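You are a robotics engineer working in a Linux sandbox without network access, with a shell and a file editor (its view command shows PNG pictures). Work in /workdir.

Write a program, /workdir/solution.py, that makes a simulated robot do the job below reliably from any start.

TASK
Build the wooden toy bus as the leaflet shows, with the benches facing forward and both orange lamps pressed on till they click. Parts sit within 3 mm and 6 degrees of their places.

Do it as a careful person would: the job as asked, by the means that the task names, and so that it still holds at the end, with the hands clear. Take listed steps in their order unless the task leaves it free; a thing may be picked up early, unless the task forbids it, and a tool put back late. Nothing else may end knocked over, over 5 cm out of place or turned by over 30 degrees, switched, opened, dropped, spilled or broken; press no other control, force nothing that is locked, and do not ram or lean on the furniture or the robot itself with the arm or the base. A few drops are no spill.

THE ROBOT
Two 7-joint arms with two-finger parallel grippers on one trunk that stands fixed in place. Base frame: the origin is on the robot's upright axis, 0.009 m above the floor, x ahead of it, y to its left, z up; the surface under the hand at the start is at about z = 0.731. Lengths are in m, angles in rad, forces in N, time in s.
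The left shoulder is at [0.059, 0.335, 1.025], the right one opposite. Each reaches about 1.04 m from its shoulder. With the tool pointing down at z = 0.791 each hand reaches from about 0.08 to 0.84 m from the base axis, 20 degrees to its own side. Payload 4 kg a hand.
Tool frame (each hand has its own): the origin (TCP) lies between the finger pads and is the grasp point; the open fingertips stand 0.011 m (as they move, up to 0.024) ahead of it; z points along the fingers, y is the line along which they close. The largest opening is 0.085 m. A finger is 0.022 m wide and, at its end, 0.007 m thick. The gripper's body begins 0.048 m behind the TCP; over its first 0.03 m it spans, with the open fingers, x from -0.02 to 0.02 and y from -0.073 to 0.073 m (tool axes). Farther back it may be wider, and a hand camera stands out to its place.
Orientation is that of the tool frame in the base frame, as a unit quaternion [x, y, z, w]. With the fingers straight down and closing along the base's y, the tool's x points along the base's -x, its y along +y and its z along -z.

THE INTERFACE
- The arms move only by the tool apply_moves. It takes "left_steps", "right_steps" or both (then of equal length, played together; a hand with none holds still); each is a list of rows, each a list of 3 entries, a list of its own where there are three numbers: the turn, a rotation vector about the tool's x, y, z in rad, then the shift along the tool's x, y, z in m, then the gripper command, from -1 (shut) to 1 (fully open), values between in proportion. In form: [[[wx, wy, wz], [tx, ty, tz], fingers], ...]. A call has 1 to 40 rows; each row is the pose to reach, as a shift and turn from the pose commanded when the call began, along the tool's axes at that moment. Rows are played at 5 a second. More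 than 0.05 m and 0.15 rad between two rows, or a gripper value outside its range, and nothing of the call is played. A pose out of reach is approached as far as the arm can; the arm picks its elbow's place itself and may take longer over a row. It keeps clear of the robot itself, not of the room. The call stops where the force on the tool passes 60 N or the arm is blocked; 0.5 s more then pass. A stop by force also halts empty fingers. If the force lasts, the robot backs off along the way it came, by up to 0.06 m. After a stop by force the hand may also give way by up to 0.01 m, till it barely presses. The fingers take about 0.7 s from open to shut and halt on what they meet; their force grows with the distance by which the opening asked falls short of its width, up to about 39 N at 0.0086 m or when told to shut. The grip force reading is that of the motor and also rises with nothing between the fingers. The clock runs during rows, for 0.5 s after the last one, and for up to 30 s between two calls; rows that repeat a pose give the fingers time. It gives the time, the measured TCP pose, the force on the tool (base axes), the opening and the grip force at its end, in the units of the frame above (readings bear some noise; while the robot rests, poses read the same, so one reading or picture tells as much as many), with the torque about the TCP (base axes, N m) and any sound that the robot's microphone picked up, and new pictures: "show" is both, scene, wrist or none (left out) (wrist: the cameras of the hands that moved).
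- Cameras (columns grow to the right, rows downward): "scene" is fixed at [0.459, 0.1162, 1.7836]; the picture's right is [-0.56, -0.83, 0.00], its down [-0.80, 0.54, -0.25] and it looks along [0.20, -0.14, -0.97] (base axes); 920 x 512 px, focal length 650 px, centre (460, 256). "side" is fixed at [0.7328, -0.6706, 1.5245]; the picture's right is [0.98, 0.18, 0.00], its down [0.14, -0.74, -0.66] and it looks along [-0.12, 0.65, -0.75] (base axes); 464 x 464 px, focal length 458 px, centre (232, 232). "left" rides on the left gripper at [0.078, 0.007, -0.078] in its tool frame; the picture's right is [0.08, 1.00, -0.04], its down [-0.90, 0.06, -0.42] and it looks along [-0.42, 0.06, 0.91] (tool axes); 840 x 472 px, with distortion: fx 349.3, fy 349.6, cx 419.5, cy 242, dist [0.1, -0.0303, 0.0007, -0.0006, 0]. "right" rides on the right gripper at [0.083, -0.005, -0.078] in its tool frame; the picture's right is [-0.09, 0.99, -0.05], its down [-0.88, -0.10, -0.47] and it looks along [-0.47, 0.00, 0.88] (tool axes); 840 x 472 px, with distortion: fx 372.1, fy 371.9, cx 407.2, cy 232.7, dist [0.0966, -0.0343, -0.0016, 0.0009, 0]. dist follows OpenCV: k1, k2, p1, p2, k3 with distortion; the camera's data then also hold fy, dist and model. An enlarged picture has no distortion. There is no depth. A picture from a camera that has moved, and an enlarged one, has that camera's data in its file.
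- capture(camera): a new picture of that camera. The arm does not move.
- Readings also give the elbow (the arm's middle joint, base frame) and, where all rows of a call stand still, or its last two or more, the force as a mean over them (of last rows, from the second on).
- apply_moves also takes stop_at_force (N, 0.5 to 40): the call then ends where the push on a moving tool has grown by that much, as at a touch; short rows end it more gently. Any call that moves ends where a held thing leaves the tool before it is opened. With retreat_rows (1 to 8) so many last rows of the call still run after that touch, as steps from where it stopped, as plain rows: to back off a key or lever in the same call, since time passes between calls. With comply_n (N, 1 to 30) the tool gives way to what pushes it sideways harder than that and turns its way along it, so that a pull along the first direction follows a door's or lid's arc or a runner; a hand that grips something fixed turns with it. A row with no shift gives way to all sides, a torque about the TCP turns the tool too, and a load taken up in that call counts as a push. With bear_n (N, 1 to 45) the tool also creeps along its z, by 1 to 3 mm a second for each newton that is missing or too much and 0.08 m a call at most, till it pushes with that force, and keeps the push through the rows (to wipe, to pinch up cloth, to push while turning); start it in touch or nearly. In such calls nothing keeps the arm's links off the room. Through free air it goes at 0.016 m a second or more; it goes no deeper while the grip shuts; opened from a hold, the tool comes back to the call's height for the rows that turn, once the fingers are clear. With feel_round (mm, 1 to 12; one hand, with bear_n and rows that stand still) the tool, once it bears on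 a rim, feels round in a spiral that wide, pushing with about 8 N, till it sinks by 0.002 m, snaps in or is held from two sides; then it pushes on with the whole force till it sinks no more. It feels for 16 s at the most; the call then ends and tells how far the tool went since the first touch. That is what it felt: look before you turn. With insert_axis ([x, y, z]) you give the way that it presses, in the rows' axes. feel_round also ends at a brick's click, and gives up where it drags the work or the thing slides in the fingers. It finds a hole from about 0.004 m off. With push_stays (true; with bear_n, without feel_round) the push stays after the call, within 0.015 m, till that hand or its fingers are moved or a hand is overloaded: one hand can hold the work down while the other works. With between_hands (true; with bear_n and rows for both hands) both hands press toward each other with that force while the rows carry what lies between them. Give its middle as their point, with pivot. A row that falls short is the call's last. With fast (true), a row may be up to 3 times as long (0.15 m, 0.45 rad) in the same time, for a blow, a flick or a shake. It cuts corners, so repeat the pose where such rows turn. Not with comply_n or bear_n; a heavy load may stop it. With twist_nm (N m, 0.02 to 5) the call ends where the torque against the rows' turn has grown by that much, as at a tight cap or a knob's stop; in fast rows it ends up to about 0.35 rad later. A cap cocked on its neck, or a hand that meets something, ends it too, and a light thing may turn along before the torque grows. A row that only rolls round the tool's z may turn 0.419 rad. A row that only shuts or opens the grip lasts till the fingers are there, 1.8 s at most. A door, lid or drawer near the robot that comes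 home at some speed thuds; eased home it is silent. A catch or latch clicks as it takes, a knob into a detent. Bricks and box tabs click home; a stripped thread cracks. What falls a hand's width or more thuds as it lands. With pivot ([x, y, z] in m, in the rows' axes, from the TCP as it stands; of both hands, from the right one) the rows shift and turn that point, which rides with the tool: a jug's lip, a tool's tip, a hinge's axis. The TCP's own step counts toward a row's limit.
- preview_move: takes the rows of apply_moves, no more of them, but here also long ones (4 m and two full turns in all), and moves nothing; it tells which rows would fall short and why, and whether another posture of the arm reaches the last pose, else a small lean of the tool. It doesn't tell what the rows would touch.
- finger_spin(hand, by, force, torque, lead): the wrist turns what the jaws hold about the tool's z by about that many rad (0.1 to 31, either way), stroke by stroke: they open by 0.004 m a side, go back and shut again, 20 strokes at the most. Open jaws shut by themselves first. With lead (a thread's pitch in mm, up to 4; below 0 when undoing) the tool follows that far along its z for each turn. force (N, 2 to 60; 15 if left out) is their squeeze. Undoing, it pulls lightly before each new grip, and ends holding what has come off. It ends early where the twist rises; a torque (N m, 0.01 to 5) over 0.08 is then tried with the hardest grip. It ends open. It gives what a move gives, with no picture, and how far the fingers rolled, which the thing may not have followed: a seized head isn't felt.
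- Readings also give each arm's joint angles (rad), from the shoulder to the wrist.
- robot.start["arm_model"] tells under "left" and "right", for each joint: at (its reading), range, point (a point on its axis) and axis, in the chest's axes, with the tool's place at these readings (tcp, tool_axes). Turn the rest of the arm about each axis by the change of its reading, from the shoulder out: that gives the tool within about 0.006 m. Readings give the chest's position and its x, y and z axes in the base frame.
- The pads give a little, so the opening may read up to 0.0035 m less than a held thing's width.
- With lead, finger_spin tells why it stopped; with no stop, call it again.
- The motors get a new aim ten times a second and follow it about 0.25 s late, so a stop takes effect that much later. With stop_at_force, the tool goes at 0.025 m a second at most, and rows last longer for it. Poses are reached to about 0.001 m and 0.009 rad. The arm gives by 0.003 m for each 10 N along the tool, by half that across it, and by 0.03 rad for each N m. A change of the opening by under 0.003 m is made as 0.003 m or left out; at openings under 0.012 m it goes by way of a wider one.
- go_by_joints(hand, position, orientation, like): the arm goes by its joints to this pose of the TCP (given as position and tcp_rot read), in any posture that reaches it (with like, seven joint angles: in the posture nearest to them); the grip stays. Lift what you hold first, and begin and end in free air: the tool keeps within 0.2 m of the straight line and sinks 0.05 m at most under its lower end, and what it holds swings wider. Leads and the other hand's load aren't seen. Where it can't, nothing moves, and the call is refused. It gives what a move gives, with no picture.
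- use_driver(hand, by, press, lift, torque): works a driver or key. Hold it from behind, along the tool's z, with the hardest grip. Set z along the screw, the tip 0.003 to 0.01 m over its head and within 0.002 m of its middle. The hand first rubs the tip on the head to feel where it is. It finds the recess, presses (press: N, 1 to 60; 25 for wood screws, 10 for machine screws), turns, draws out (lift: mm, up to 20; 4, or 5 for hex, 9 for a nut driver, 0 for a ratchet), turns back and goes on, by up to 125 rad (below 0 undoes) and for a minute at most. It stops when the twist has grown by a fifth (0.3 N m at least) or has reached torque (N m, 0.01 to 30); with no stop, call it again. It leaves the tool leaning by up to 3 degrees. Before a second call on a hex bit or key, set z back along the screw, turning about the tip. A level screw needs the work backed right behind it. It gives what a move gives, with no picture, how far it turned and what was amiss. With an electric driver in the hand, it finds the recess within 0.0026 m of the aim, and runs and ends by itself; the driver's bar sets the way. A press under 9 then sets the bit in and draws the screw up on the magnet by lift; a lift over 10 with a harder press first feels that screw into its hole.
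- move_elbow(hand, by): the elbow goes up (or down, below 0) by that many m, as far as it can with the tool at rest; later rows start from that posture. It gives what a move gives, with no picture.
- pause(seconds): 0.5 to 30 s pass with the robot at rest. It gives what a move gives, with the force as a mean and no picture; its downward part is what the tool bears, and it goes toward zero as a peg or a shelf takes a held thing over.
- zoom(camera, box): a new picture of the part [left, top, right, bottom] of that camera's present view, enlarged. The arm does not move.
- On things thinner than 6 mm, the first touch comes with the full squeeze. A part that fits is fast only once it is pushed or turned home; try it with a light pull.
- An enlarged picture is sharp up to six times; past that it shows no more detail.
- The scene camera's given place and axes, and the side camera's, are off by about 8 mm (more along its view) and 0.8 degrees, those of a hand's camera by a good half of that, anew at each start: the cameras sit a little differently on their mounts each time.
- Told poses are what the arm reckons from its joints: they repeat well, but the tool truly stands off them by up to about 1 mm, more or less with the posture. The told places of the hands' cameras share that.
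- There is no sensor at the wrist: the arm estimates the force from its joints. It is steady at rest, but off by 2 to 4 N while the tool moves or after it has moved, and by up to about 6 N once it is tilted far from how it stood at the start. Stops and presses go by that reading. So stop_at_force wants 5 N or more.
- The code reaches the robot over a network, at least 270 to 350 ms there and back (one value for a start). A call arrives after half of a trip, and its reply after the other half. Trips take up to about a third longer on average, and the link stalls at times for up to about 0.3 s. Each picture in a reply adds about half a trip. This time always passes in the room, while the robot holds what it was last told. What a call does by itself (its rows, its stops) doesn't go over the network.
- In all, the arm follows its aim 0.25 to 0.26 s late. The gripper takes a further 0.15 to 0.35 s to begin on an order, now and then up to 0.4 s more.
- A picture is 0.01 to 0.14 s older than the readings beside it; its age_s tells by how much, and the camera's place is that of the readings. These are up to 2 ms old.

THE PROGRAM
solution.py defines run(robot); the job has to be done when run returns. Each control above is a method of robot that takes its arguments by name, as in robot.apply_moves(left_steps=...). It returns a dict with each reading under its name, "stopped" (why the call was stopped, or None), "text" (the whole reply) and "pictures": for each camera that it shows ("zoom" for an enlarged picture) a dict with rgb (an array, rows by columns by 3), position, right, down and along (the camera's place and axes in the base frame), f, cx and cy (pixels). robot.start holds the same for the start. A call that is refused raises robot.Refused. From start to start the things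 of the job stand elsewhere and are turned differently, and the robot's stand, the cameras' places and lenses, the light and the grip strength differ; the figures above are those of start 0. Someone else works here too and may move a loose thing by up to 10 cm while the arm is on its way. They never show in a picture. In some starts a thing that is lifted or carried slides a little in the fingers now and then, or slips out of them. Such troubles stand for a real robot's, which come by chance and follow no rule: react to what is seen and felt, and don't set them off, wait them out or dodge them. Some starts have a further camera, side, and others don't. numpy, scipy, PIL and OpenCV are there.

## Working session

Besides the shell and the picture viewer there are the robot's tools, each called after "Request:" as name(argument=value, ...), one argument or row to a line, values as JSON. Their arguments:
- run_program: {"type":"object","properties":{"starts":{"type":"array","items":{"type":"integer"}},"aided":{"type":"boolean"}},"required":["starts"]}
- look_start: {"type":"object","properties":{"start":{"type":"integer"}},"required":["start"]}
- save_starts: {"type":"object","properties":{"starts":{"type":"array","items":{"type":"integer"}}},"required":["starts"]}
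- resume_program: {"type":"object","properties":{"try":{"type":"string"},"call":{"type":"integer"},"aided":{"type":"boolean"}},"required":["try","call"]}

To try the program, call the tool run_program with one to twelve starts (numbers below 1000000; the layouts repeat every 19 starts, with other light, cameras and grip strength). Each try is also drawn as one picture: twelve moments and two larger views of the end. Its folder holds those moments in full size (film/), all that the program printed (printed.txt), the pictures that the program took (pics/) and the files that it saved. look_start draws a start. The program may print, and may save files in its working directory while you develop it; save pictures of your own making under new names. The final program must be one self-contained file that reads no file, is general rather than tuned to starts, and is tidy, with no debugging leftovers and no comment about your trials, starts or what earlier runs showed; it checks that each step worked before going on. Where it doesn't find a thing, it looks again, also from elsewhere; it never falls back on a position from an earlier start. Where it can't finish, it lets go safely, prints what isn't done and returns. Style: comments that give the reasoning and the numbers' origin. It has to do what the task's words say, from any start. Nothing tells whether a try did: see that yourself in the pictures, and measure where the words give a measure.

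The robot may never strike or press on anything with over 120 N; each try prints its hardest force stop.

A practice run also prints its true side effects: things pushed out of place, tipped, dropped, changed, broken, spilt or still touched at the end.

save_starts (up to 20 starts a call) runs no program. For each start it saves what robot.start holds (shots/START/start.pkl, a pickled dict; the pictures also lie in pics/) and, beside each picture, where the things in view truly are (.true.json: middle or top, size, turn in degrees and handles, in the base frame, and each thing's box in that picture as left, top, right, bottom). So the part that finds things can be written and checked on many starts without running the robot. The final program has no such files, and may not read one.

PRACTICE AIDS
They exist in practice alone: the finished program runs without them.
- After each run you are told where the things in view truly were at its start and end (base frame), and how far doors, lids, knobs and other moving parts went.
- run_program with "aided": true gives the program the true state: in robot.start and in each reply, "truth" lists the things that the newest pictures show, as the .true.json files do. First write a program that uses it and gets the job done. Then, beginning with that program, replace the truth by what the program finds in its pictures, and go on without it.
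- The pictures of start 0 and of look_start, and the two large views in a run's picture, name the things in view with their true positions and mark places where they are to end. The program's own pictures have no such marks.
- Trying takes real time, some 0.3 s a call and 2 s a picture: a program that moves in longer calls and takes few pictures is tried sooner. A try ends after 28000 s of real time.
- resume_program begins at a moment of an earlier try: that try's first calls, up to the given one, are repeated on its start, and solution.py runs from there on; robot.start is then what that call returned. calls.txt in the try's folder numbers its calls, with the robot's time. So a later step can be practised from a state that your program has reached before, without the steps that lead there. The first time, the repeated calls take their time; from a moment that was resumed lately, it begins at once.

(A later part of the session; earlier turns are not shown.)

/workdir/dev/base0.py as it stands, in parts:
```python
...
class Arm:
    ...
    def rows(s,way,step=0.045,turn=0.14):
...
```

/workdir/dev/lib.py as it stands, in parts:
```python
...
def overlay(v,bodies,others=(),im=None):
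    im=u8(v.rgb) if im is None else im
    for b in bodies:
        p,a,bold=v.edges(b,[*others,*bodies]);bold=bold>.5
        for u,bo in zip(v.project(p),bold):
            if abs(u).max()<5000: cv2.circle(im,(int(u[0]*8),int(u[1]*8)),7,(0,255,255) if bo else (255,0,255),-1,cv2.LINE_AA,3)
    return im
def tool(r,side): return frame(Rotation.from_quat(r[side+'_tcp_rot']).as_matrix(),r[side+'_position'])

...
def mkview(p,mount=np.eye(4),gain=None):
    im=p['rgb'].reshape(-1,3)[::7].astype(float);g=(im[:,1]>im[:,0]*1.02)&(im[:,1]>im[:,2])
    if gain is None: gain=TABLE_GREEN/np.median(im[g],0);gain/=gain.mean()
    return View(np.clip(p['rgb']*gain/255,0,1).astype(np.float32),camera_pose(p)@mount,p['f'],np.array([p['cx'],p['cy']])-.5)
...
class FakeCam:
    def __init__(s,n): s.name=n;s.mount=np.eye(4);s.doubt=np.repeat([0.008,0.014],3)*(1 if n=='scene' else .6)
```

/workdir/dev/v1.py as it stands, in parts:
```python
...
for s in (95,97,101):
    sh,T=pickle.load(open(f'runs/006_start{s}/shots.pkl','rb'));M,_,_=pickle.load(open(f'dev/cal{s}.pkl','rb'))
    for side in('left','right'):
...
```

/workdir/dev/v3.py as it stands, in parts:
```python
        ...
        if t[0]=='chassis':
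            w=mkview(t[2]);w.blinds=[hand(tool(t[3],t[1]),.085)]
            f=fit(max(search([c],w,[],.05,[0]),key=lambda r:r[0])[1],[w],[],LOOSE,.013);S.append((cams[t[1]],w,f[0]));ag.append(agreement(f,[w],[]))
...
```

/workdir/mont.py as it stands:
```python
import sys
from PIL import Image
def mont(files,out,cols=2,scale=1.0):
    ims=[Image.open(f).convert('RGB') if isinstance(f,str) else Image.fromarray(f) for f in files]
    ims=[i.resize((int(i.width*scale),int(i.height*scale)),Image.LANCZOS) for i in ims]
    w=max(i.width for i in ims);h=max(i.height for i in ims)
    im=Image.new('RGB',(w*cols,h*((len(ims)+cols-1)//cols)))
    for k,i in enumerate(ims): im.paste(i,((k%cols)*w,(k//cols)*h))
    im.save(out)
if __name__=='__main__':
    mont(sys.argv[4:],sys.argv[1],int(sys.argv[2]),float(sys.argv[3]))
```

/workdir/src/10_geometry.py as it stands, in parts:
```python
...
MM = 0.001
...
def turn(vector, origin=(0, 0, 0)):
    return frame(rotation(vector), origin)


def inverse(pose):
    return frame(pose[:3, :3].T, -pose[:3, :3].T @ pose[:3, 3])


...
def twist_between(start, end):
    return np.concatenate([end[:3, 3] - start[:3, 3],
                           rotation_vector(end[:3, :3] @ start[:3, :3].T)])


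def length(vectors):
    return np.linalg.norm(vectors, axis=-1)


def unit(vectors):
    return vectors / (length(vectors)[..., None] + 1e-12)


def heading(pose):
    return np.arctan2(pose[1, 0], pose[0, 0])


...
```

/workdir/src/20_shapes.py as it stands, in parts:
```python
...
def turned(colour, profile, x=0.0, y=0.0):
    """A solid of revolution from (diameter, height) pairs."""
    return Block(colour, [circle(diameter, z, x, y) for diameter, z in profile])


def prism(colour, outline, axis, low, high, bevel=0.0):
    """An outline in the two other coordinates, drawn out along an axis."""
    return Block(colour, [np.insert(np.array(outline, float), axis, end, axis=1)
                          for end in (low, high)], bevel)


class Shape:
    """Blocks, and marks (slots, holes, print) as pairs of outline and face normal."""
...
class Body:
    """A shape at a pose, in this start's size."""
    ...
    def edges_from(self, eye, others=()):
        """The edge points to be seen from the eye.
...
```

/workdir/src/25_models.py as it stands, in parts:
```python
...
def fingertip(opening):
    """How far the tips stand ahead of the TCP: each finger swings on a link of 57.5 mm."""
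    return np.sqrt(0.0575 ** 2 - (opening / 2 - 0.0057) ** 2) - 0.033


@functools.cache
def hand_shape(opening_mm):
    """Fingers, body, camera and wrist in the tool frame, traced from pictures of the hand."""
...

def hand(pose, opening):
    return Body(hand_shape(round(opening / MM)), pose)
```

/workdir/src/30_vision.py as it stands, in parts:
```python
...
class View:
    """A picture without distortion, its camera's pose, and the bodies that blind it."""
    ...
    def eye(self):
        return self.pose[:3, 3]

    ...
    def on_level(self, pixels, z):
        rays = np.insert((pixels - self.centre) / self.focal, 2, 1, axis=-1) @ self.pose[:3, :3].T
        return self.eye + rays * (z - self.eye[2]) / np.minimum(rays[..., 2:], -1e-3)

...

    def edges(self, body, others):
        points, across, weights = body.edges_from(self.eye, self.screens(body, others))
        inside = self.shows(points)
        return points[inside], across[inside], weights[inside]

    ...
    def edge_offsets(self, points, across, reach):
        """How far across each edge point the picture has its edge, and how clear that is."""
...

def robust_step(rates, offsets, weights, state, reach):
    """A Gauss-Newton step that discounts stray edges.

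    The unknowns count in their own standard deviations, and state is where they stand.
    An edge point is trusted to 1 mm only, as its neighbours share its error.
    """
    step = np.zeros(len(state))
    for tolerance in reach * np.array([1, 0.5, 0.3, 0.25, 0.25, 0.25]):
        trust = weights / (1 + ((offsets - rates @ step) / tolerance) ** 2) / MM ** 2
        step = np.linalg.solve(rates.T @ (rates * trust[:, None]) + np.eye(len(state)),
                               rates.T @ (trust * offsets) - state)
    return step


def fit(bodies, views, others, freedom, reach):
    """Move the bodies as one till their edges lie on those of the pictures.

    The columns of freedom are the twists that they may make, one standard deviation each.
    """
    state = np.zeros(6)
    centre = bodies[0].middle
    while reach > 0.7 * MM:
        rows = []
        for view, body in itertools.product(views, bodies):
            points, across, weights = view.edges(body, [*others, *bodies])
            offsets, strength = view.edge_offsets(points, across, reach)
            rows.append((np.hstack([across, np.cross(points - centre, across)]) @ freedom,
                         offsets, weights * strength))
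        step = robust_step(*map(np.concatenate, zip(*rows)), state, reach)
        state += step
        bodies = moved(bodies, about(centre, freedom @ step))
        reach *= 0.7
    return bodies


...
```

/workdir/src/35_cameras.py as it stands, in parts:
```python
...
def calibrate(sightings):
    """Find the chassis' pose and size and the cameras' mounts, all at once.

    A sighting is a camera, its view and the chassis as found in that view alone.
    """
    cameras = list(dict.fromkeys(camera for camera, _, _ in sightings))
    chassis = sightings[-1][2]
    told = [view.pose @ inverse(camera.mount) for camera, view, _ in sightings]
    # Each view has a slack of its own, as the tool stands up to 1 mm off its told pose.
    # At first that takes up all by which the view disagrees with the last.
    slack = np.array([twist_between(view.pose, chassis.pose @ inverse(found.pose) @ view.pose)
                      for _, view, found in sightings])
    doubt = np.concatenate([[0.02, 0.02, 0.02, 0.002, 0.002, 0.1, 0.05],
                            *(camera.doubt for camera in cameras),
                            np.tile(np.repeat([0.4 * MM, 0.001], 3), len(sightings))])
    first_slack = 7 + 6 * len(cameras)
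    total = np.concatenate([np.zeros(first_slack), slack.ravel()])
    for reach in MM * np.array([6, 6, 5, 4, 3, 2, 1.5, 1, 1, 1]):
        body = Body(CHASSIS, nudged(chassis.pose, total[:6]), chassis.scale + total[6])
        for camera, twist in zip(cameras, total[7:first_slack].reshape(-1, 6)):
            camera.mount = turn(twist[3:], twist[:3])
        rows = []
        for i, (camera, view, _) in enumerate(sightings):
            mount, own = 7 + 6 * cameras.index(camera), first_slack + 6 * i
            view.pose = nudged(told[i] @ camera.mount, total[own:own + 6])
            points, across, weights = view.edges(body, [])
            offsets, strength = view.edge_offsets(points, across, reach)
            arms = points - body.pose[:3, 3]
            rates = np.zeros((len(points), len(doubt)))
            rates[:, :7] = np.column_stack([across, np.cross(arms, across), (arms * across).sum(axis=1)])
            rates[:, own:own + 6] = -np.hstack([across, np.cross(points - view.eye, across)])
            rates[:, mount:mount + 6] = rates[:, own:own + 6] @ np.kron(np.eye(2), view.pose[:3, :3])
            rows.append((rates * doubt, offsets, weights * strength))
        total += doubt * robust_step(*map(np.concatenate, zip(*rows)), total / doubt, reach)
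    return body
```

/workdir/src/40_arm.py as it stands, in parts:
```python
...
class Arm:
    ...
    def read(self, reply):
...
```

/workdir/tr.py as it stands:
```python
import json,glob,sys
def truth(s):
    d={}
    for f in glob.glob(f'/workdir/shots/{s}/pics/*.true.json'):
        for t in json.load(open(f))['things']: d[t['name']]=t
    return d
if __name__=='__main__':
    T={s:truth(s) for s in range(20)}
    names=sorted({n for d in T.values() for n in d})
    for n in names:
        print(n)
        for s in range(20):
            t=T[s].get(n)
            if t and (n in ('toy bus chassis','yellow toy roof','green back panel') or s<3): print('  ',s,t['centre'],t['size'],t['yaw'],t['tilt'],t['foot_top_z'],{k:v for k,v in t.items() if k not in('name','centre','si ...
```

View /workdir/pics/a.png

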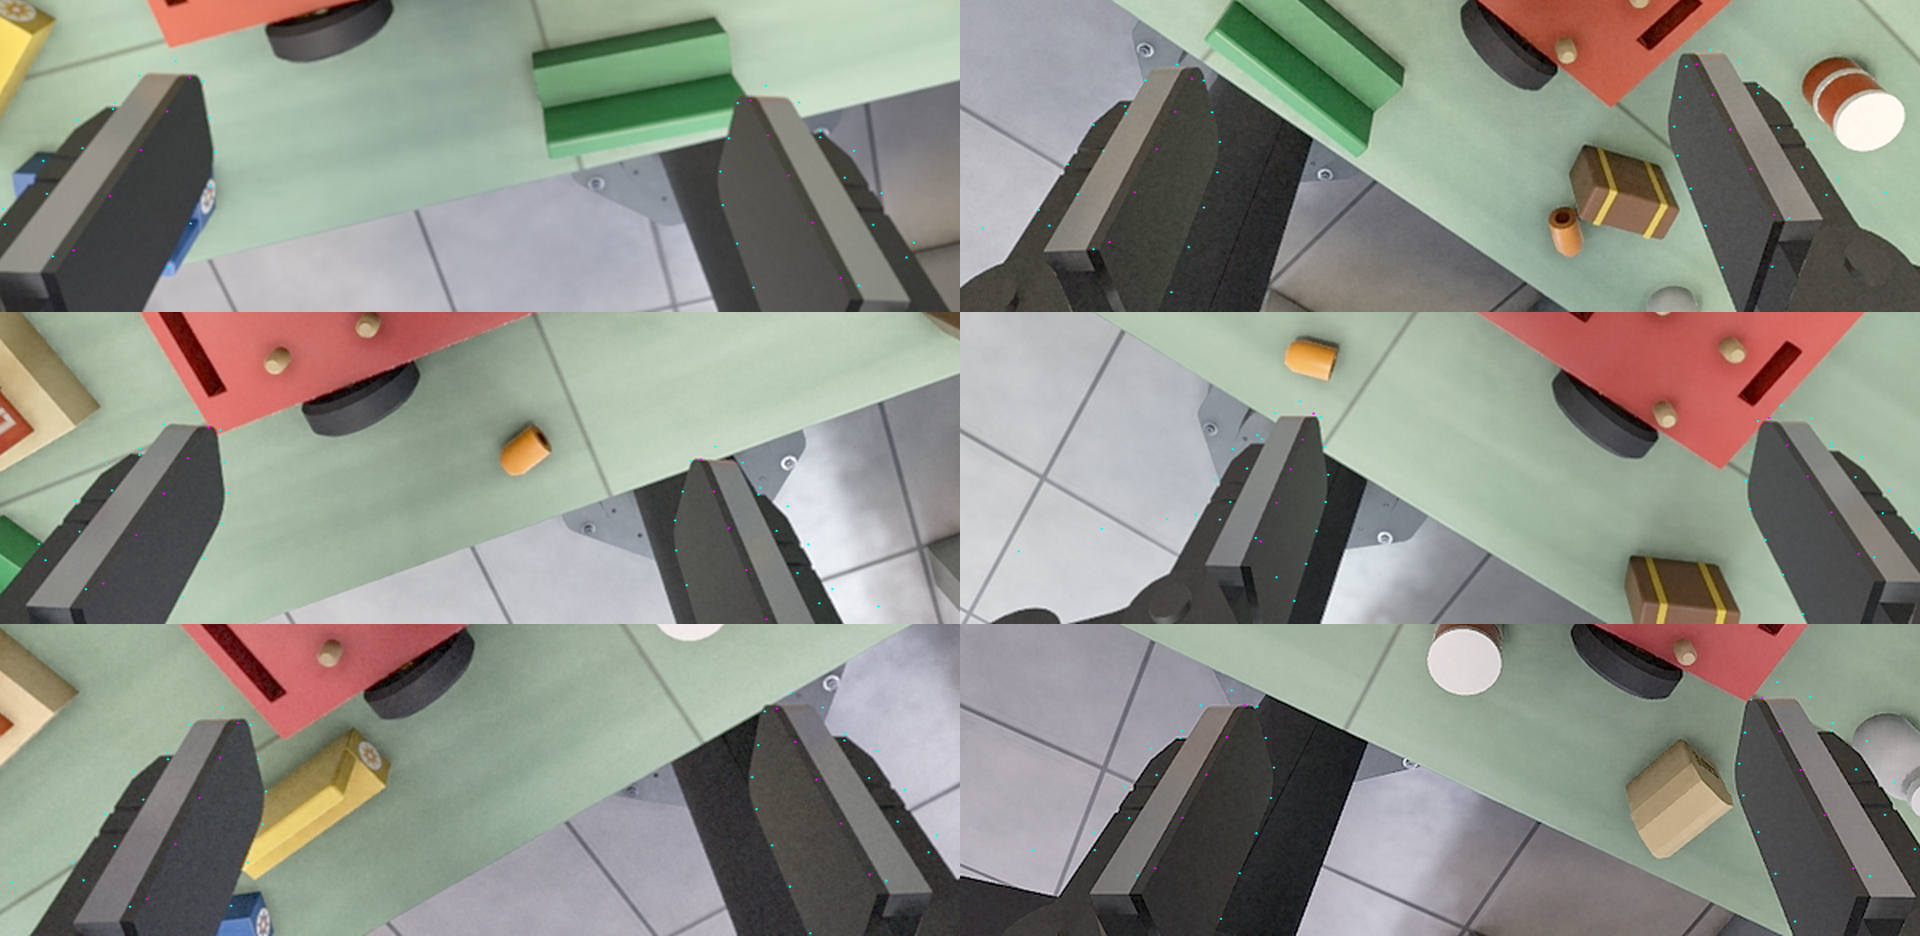

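```bash
cd /workdir && cat > dev/v4.py <<'E'
from lib import *
def pads(inner=42.55,th=7.5,w=11,tip=11.1,L=37.5,r=4.5):
    arc=[(w-r+r*np.cos(a),tip-r+r*np.sin(a)) for a in np.linspace(0,np.pi/2,5)]
    o=[(w,tip-L),*arc,*[(-x,z) for x,z in arc[::-1]],(-w,tip-L)]
    return Shape([prism('black',o,1,s*inner,s*(inner+th)) for s in(1,-1)],spacing=MM)
V=[]
for s in range(95,105):
    sh,T=pickle.load(open(f'runs/006_start{s}/shots.pkl','rb'));M,_,_=pickle.load(open(f'dev/cal{s}.pkl','rb'))
    for side in('left','right'):
        t=min([t for t in sh if t[0]=='chassis' and t[1]==side],key=lambda t:t[2]['f']);v=mkview(t[2],M[side]);v.pose=inverse(tool(t[3],side))@v.pose;V.append(v)
F=np.diag([.003]*3+[.003]*3)
def ev(p):
    b=Body(pads(**p),np.eye(4));R=[];D=[]
    for v in V:
        f=fit([b],[v],[],F,.002)[0];P,A,w=v.edges(f,[]);o,st=v.edge_offsets(P,A,.001);R.append(np.sum(w*st*np.exp(-(o/.0003)**2))/w.sum());D.append(twist_between(np.eye(4),f.pose)*1e3)
    return np.mean(R),np.array(D)
p=dict(inner=42.55,th=7.5,w=11,L=37.5,r=4.5);best,D=ev(p)
for st in(1,.5,.25,.12):
    for k in p:
        for sg in(1,-1):
            while 1:
                q={**p,k:p[k]+sg*st*(.4 if k in('inner','w') else 1)};e,d=ev(q)
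                if e>best: best,p,D=e,q,d
                else: break
    print(p,best,D.mean(0),D.std(0))
ims=[]
for v in V[:6]:
    f=fit([Body(pads(**p),np.eye(4))],[v],[],F,.002)
    v=View(cv2.resize(v.rgb**.6,None,fx=2,fy=2,interpolation=cv2.INTER_CUBIC),v.pose,v.focal*2,v.centre*2+.5);ims.append(overlay(v,f)[560:,200:1400])
mont(ims,'pics/a.png',2,.8)
E
python3 dev/v4.py
```

```text
{'inner': 43.349999999999994, 'th': 6.5, 'w': 11.4, 'L': 37.5, 'r': 5.5} 0.46507525742784167 [-1.51 -0.29  1.46  0.07  0.06 -0.09] [0.52 0.4  0.74 0.34 0.04 0.33]
{'inner': 43.14999999999999, 'th': 6.5, 'w': 11.200000000000001, 'L': 38.0, 'r': 5.5} 0.4853403970210143 [-1.09 -0.29  1.25  0.03 -0.03 -0.05] [0.52 0.4  0.8  0.39 0.04 0.39]
{'inner': 43.04999999999999, 'th': 6.5, 'w': 11.200000000000001, 'L': 37.75, 'r': 5.25} 0.4880739093699386 [-0.94 -0.29  0.94  0.04 -0.02 -0.06] [0.52 0.4  0.8  0.38 0.04 0.39]
{'inner': 42.953999999999986, 'th': 6.5, 'w': 11.152000000000001, 'L': 37.63, 'r': 5.37} 0.48926695578662327 [-0.75 -0.29  0.78  0.04  0.01 -0.06] [0.52 0.39 0.79 0.38 0.04 0.38]
```

View /workdir/pics/a.png

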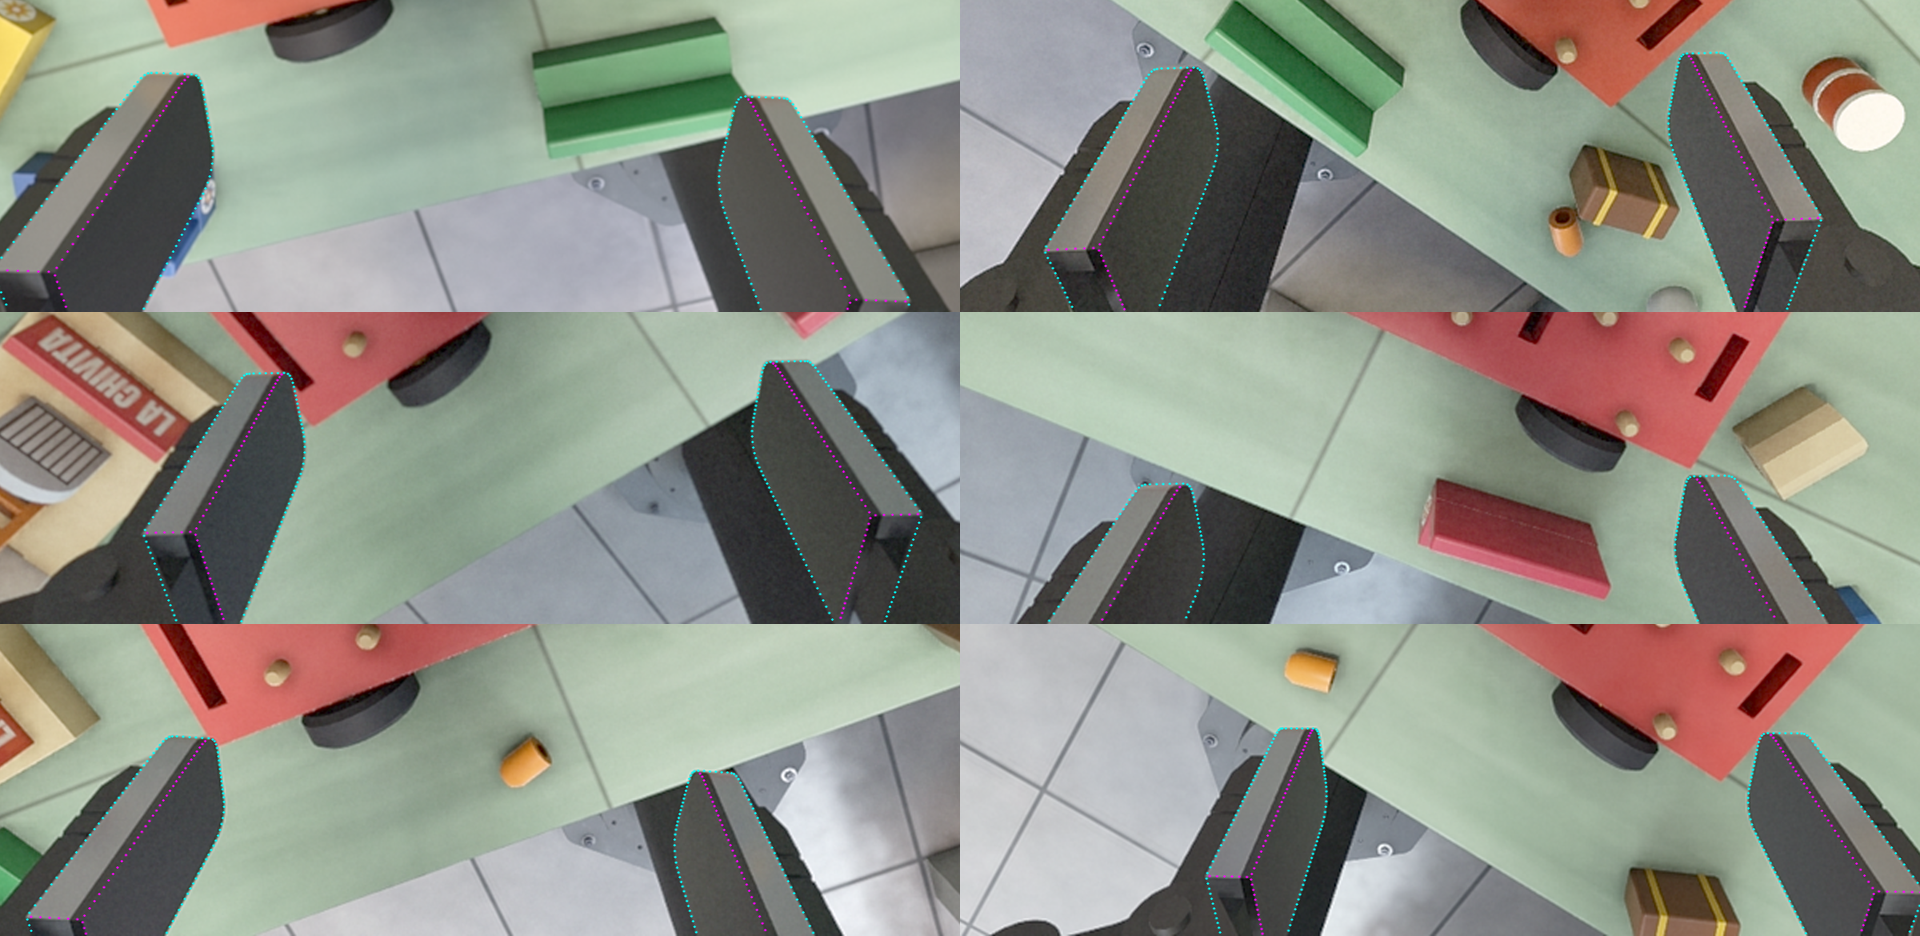

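```bash
cd /workdir && python3 - <<'E'
p='/workdir/src/25_models.py';s=open(p).read()
a=s.index('@functools.cache\ndef hand_shape');b=s.index('def hand(pose')
s=s[:a]+'''def pads(opening_mm):
    """The two finger pads: 22 x 37.5 x 6.5 mm, their corners rounded by 5.4 mm."""
    inner, tip = opening_mm / 2, fingertip(opening_mm * MM) / MM
    half = [(11, tip - 37.5), *((5.6 + 5.4 * np.cos(a), tip - 5.4 + 5.4 * np.sin(a))
                                for a in np.linspace(0, np.pi / 2, 5))]
    outline = half + [(-x, z) for x, z in half[::-1]]
    return [prism("black", outline, 1, way * inner, way * (inner + 6.5)) for way in (1, -1)]


@functools.cache
def hand_shape(opening_mm):
    """Fingers, body, camera and wrist in the tool frame, traced from pictures of the hand."""
    inner, tip = opening_mm / 2, fingertip(opening_mm * MM) / MM
    links = [(inner, tip - 37), (inner + 15, tip - 37), (inner + 33, tip - 45),
             (66 + opening_mm / 16, -61 - opening_mm / 3), (40, -100), (0, -80)]
    links = np.array(links)[ConvexHull(links).vertices]
    blocks = [*pads(opening_mm), box("black", 40, 50, -102, -48),
              box("black", 26, 36, -122, -83, x=-43), box("black", 44, 42, -130, -78, x=82),
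              box("white", 44, 96, -170, -135, x=58), turned("white", [(76, -101), (94, -355)])]
    for way in (1, -1):
        blocks += [box("black", 15, 7.5, tip - 38, tip - 6, y=way * (inner + 10.25)),
                   prism("black", links * (way, 1), 0, -18, 18)]
    return Shape(blocks, spacing=8 * MM)


OPEN_PADS = Shape(pads(85.2), spacing=1.5 * MM)


'''+s[b:]
open(p,'w').write(s)
p='/workdir/src/35_cameras.py';s=open(p).read()
s=s.replace('''            rows.append((rates * doubt, offsets, weights * strength))
''','''            rows.append((rates * doubt, offsets, weights * strength))
            if camera.arm and reach < 4 * MM:
                # The open pads tie the camera to the fingers, whatever the arm's errors.
                fingers = Body(OPEN_PADS, view.pose @ inverse(camera.carried @ camera.mount))
                points, across, weights = view.edges(fingers, [], blinded=False)
                offsets, strength = view.edge_offsets(points, across, reach)
                rates = np.zeros((len(points), len(doubt)))
                rates[:, mount:mount + 6] = -edge_rates(points, across, view.eye) @ own_axes
                rows.append((rates * doubt, offsets, weights * strength))
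''')
s=s.replace('''            arms = points - body.pose[:3, 3]
            rates = np.zeros((len(points), len(doubt)))
            rates[:, :7] = np.column_stack([across, np.cross(arms, across), (arms * across).sum(axis=1)])
            rates[:, own:own + 6] = -np.hstack([across, np.cross(points - view.eye, across)])
            rates[:, mount:mount + 6] = rates[:, own:own + 6] @ np.kron(np.eye(2), view.pose[:3, :3])
''','''            own_axes = np.kron(np.eye(2), view.pose[:3, :3])
            rates = np.zeros((len(points), len(doubt)))
            rates[:, :6] = edge_rates(points, across, body.pose[:3, 3])
            rates[:, 6] = ((points - body.pose[:3, 3]) * across).sum(axis=1)
            rates[:, own:own + 6] = -edge_rates(points, across, view.eye)
            rates[:, mount:mount + 6] = rates[:, own:own + 6] @ own_axes
''').replace("np.repeat([0.4 * MM, 0.001], 3)","np.repeat([0.5 * MM, 0.002], 3)").replace("0.02, 0.002, 0.002, 0.1","0.02, 0.001, 0.001, 0.1")
open(p,'w').write(s)
p='/workdir/src/30_vision.py';s=open(p).read()
s=s.replace('''    def edges(self, body, others):
        points, across, weights = body.edges_from(self.eye, self.screens(body, others))
''','''    def edges(self, body, others, blinded=True):
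        screens = self.screens(body, others) if blinded else []
        points, across, weights = body.edges_from(self.eye, screens)
''').replace('''def robust_step(''','''def edge_rates(points, across, centre):
    """How far a twist about the centre moves each edge point across its edge."""
    return np.hstack([across, np.cross(points - centre, across)])


def robust_step(''').replace('''(np.hstack([across, np.cross(points - centre, across)]) @ freedom,
                         offsets, weights * strength))''','''(edge_rates(points, across, centre) @ freedom, offsets, weights * strength))''')
open(p,'w').write(s)
E
sed -i "s/def __init__(s,n): s.name=n;/def __init__(s,n): s.name=n;s.arm=n!='scene';/" dev/lib.py
sed -i "s/w=mkview(t\[2\]);w.blinds/w=mkview(t[2]);cams[t[1]].carried=inverse(tool(t[3],t[1]))@w.pose;w.blinds/" dev/v3.py
python3 dev/v3.py 95 96 97 98 99 > /tmp/a & python3 dev/v3.py 100 101 102 103 104 | grep -o 'k0.*'; wait; cat /tmp/a| grep -o 'k0.*'
```

```text
k0 0.946 0.9452 0.9441 err [-1.2   0.31  2.12] -0.5 tilt [ 0.61 -3.82] table 0.4
k0 0.923 0.934 0.9336 err [-0.35 -0.14  1.5 ] 0.3 tilt [ 1.23 -1.28] table -0.9
k0 1.005 0.9979 0.9965 err [-0.27 -0.04  3.16] 0.4 tilt [-9.87  0.95] table 1.2
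k0 0.986 0.9887 0.9895 err [-1.64 -0.14  1.1 ] -0.2 tilt [1.03 0.54] table -0.6
k0 0.93 0.9407 0.9476 err [-1.   -0.85  4.25] 0.4 tilt [-2.64 -3.01] table 1.7
k0 0.933 0.9484 0.9476 err [-0.09  1.58  1.62] -0.3 tilt [-3.29 -2.97] table -0.1
k0 0.967 0.9544 0.951 err [-0.    0.72  1.21] 0.7 tilt [-4.06  0.37] table -0.7
k0 0.98 0.9818 0.9825 err [-0.64  0.47  2.12] 0.3 tilt [4.02 0.02] table -0.4
k0 0.923 0.9241 0.9231 err [-0.76  0.24  1.42] -0.2 tilt [1.27 2.44] table -0.8
k0 0.995 0.9976 1.0 err [-0.01  0.23  3.57] 0.4 tilt [-5.39  3.6 ] table 1.6
```

```bash
cd /workdir && python3 - <<'E'
p='/workdir/src/35_cameras.py';s=open(p).read()
s=s.replace("    chassis = sightings[-1][2]\n","    last = sightings[-1][2]\n    chassis = last.at(turn(heading(last.pose) * Z, last.pose[:3, 3]))\n")
open(p,'w').write(s)
E
python3 dev/v3.py 95 96 97 98 99 > /tmp/a & python3 dev/v3.py 100 101 102 103 104 | grep -o 'k0.*'; wait; cat /tmp/a| grep -o 'k0.*'
cat > dev/v1.py <<'E'
from lib import *
# leaflet corners from hand-picked pixels: scene + right-hand view
D={96:([(1136-920,65),(1370-920,-1),(1394-920,133),(1196-920,200)],[(1407-840,458),(936-840,237),None,(1525-840,185)]),
 102:([(1121-920,97),None,(1407-920,121),(1212-920,235)],[(1487-840,455),(1097-840,285),None,(1598-840,186)]),
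 104:([(1524-920,574-512),(1613-920,717-512),(1516-920,778-512),(1453-920,654-512)],[(1604-840,937-475),(1259-840,833-475),(1356-840,524-475),(1668-840,682-475)]),
 103:([None,(704,618-512),(619,716-512),(472,627-512)],[(646,894-475),(194,744-475),None,(745,593-475)])}
for s,(a,b) in D.items():
    sh,T=pickle.load(open(f'runs/006_start{s}/shots.pkl','rb'));M,P,k=pickle.load(open(f'dev/cal{s}.pkl','rb'));z=P[2,3]-k*DECK_HEIGHT
    v=mkview(sh[0][2],M['scene']);w=mkview(sh[-1][2],M['right']);print(s,k,w.size)
    bl,br=v.on_level(np.array(a[3]),z),v.on_level(np.array(a[2]),z);print(' bottom',bl,br,length(bl-br),length(bl-br)/k)
    u=unit(br-bl);n=np.cross(Z,u)
    # top-left lies in the vertical plane through bl, normal u
    for vv,pp in((v,a[0]),(w,b[0])):
        r=vv.on_level(np.array(pp),z)-vv.eye;t=vv.eye+r*((bl-vv.eye)@u)/(r@u);print('   top',np.array([(t-bl)@n,t[2]-z])*1e3)
    A=[];B=[]
    for vv,pp in((v,a[0]),(w,b[0])):
        r=unit(np.append((np.array(pp)-vv.centre)/vv.focal,1)@vv.pose[:3,:3].T);Q=np.eye(3)-np.outer(r,r);A.append(Q);B.append(Q@vv.eye)
    t=np.linalg.lstsq(np.vstack(A),np.hstack(B),rcond=None)[0];print('   tri',np.array([(t-bl)@u,(t-bl)@n,t[2]-z])*1e3)
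    if s==104: break
E
python3 dev/v1.py
```

```text
k0 0.946 0.9456 0.9441 err [-1.17  0.05  2.  ] -0.3 tilt [ 0.03 -0.49] table 0.3
k0 0.923 0.9341 0.9336 err [-0.3  -0.22  1.47] 0.3 tilt [ 0.11 -0.15] table -0.9
k0 1.005 0.9982 0.9965 err [-0.6   0.01  2.94] 0.3 tilt [-0.41  0.19] table 1.0
k0 0.986 0.9887 0.9895 err [-1.61 -0.14  1.12] -0.2 tilt [0.15 0.66] table -0.6
k0 0.93 0.9413 0.9476 err [-1.1  -1.03  4.  ] 0.4 tilt [-0.26 -0.04] table 1.4
k0 0.933 0.949 0.9476 err [-0.26  1.47  1.47] -0.1 tilt [ 0.24 -0.68] table -0.3
k0 0.967 0.9545 0.951 err [-0.16  0.74  1.15] 0.7 tilt [-0.33 -0.18] table -0.8
k0 0.98 0.9816 0.9825 err [-0.47  0.49  2.22] 0.3 tilt [0.25 0.01] table -0.3
k0 0.923 0.9239 0.9231 err [-0.68  0.42  1.47] -0.4 tilt [-0.06 -0.16] table -0.7
k0 0.995 0.9977 1.0 err [-0.21  0.43  3.42] 0.2 tilt [-0.73  0.21] table 1.5
96 0.9544661224327274 [840 475]
 bottom [0.96 0.13 0.74] [ 0.88 -0.32  0.74] 0.4530696211147495 0.47468381586972747
   top [169.8  266.39]
   top [159.72 282.22]
   tri [  2.1  157.8  283.08]
102 0.9982101307748662 [840 475]
 bottom [0.86 0.17 0.75] [ 0.92 -0.22  0.75] 0.3929714650552388 0.39367609378016677
   top [105.23 293.6 ]
   top [138.87 249.64]
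   tri [ -1.33 139.39 248.68]
104 0.9412888401264917 [840 475]
 bottom [0.71 0.57 0.75] [0.83 0.18 0.75] 0.40175279296637595 0.42681138439120114
   top [141.61 247.83]
   top [141.91 252.47]
   tri [  5.48 137.27 254.49]
```

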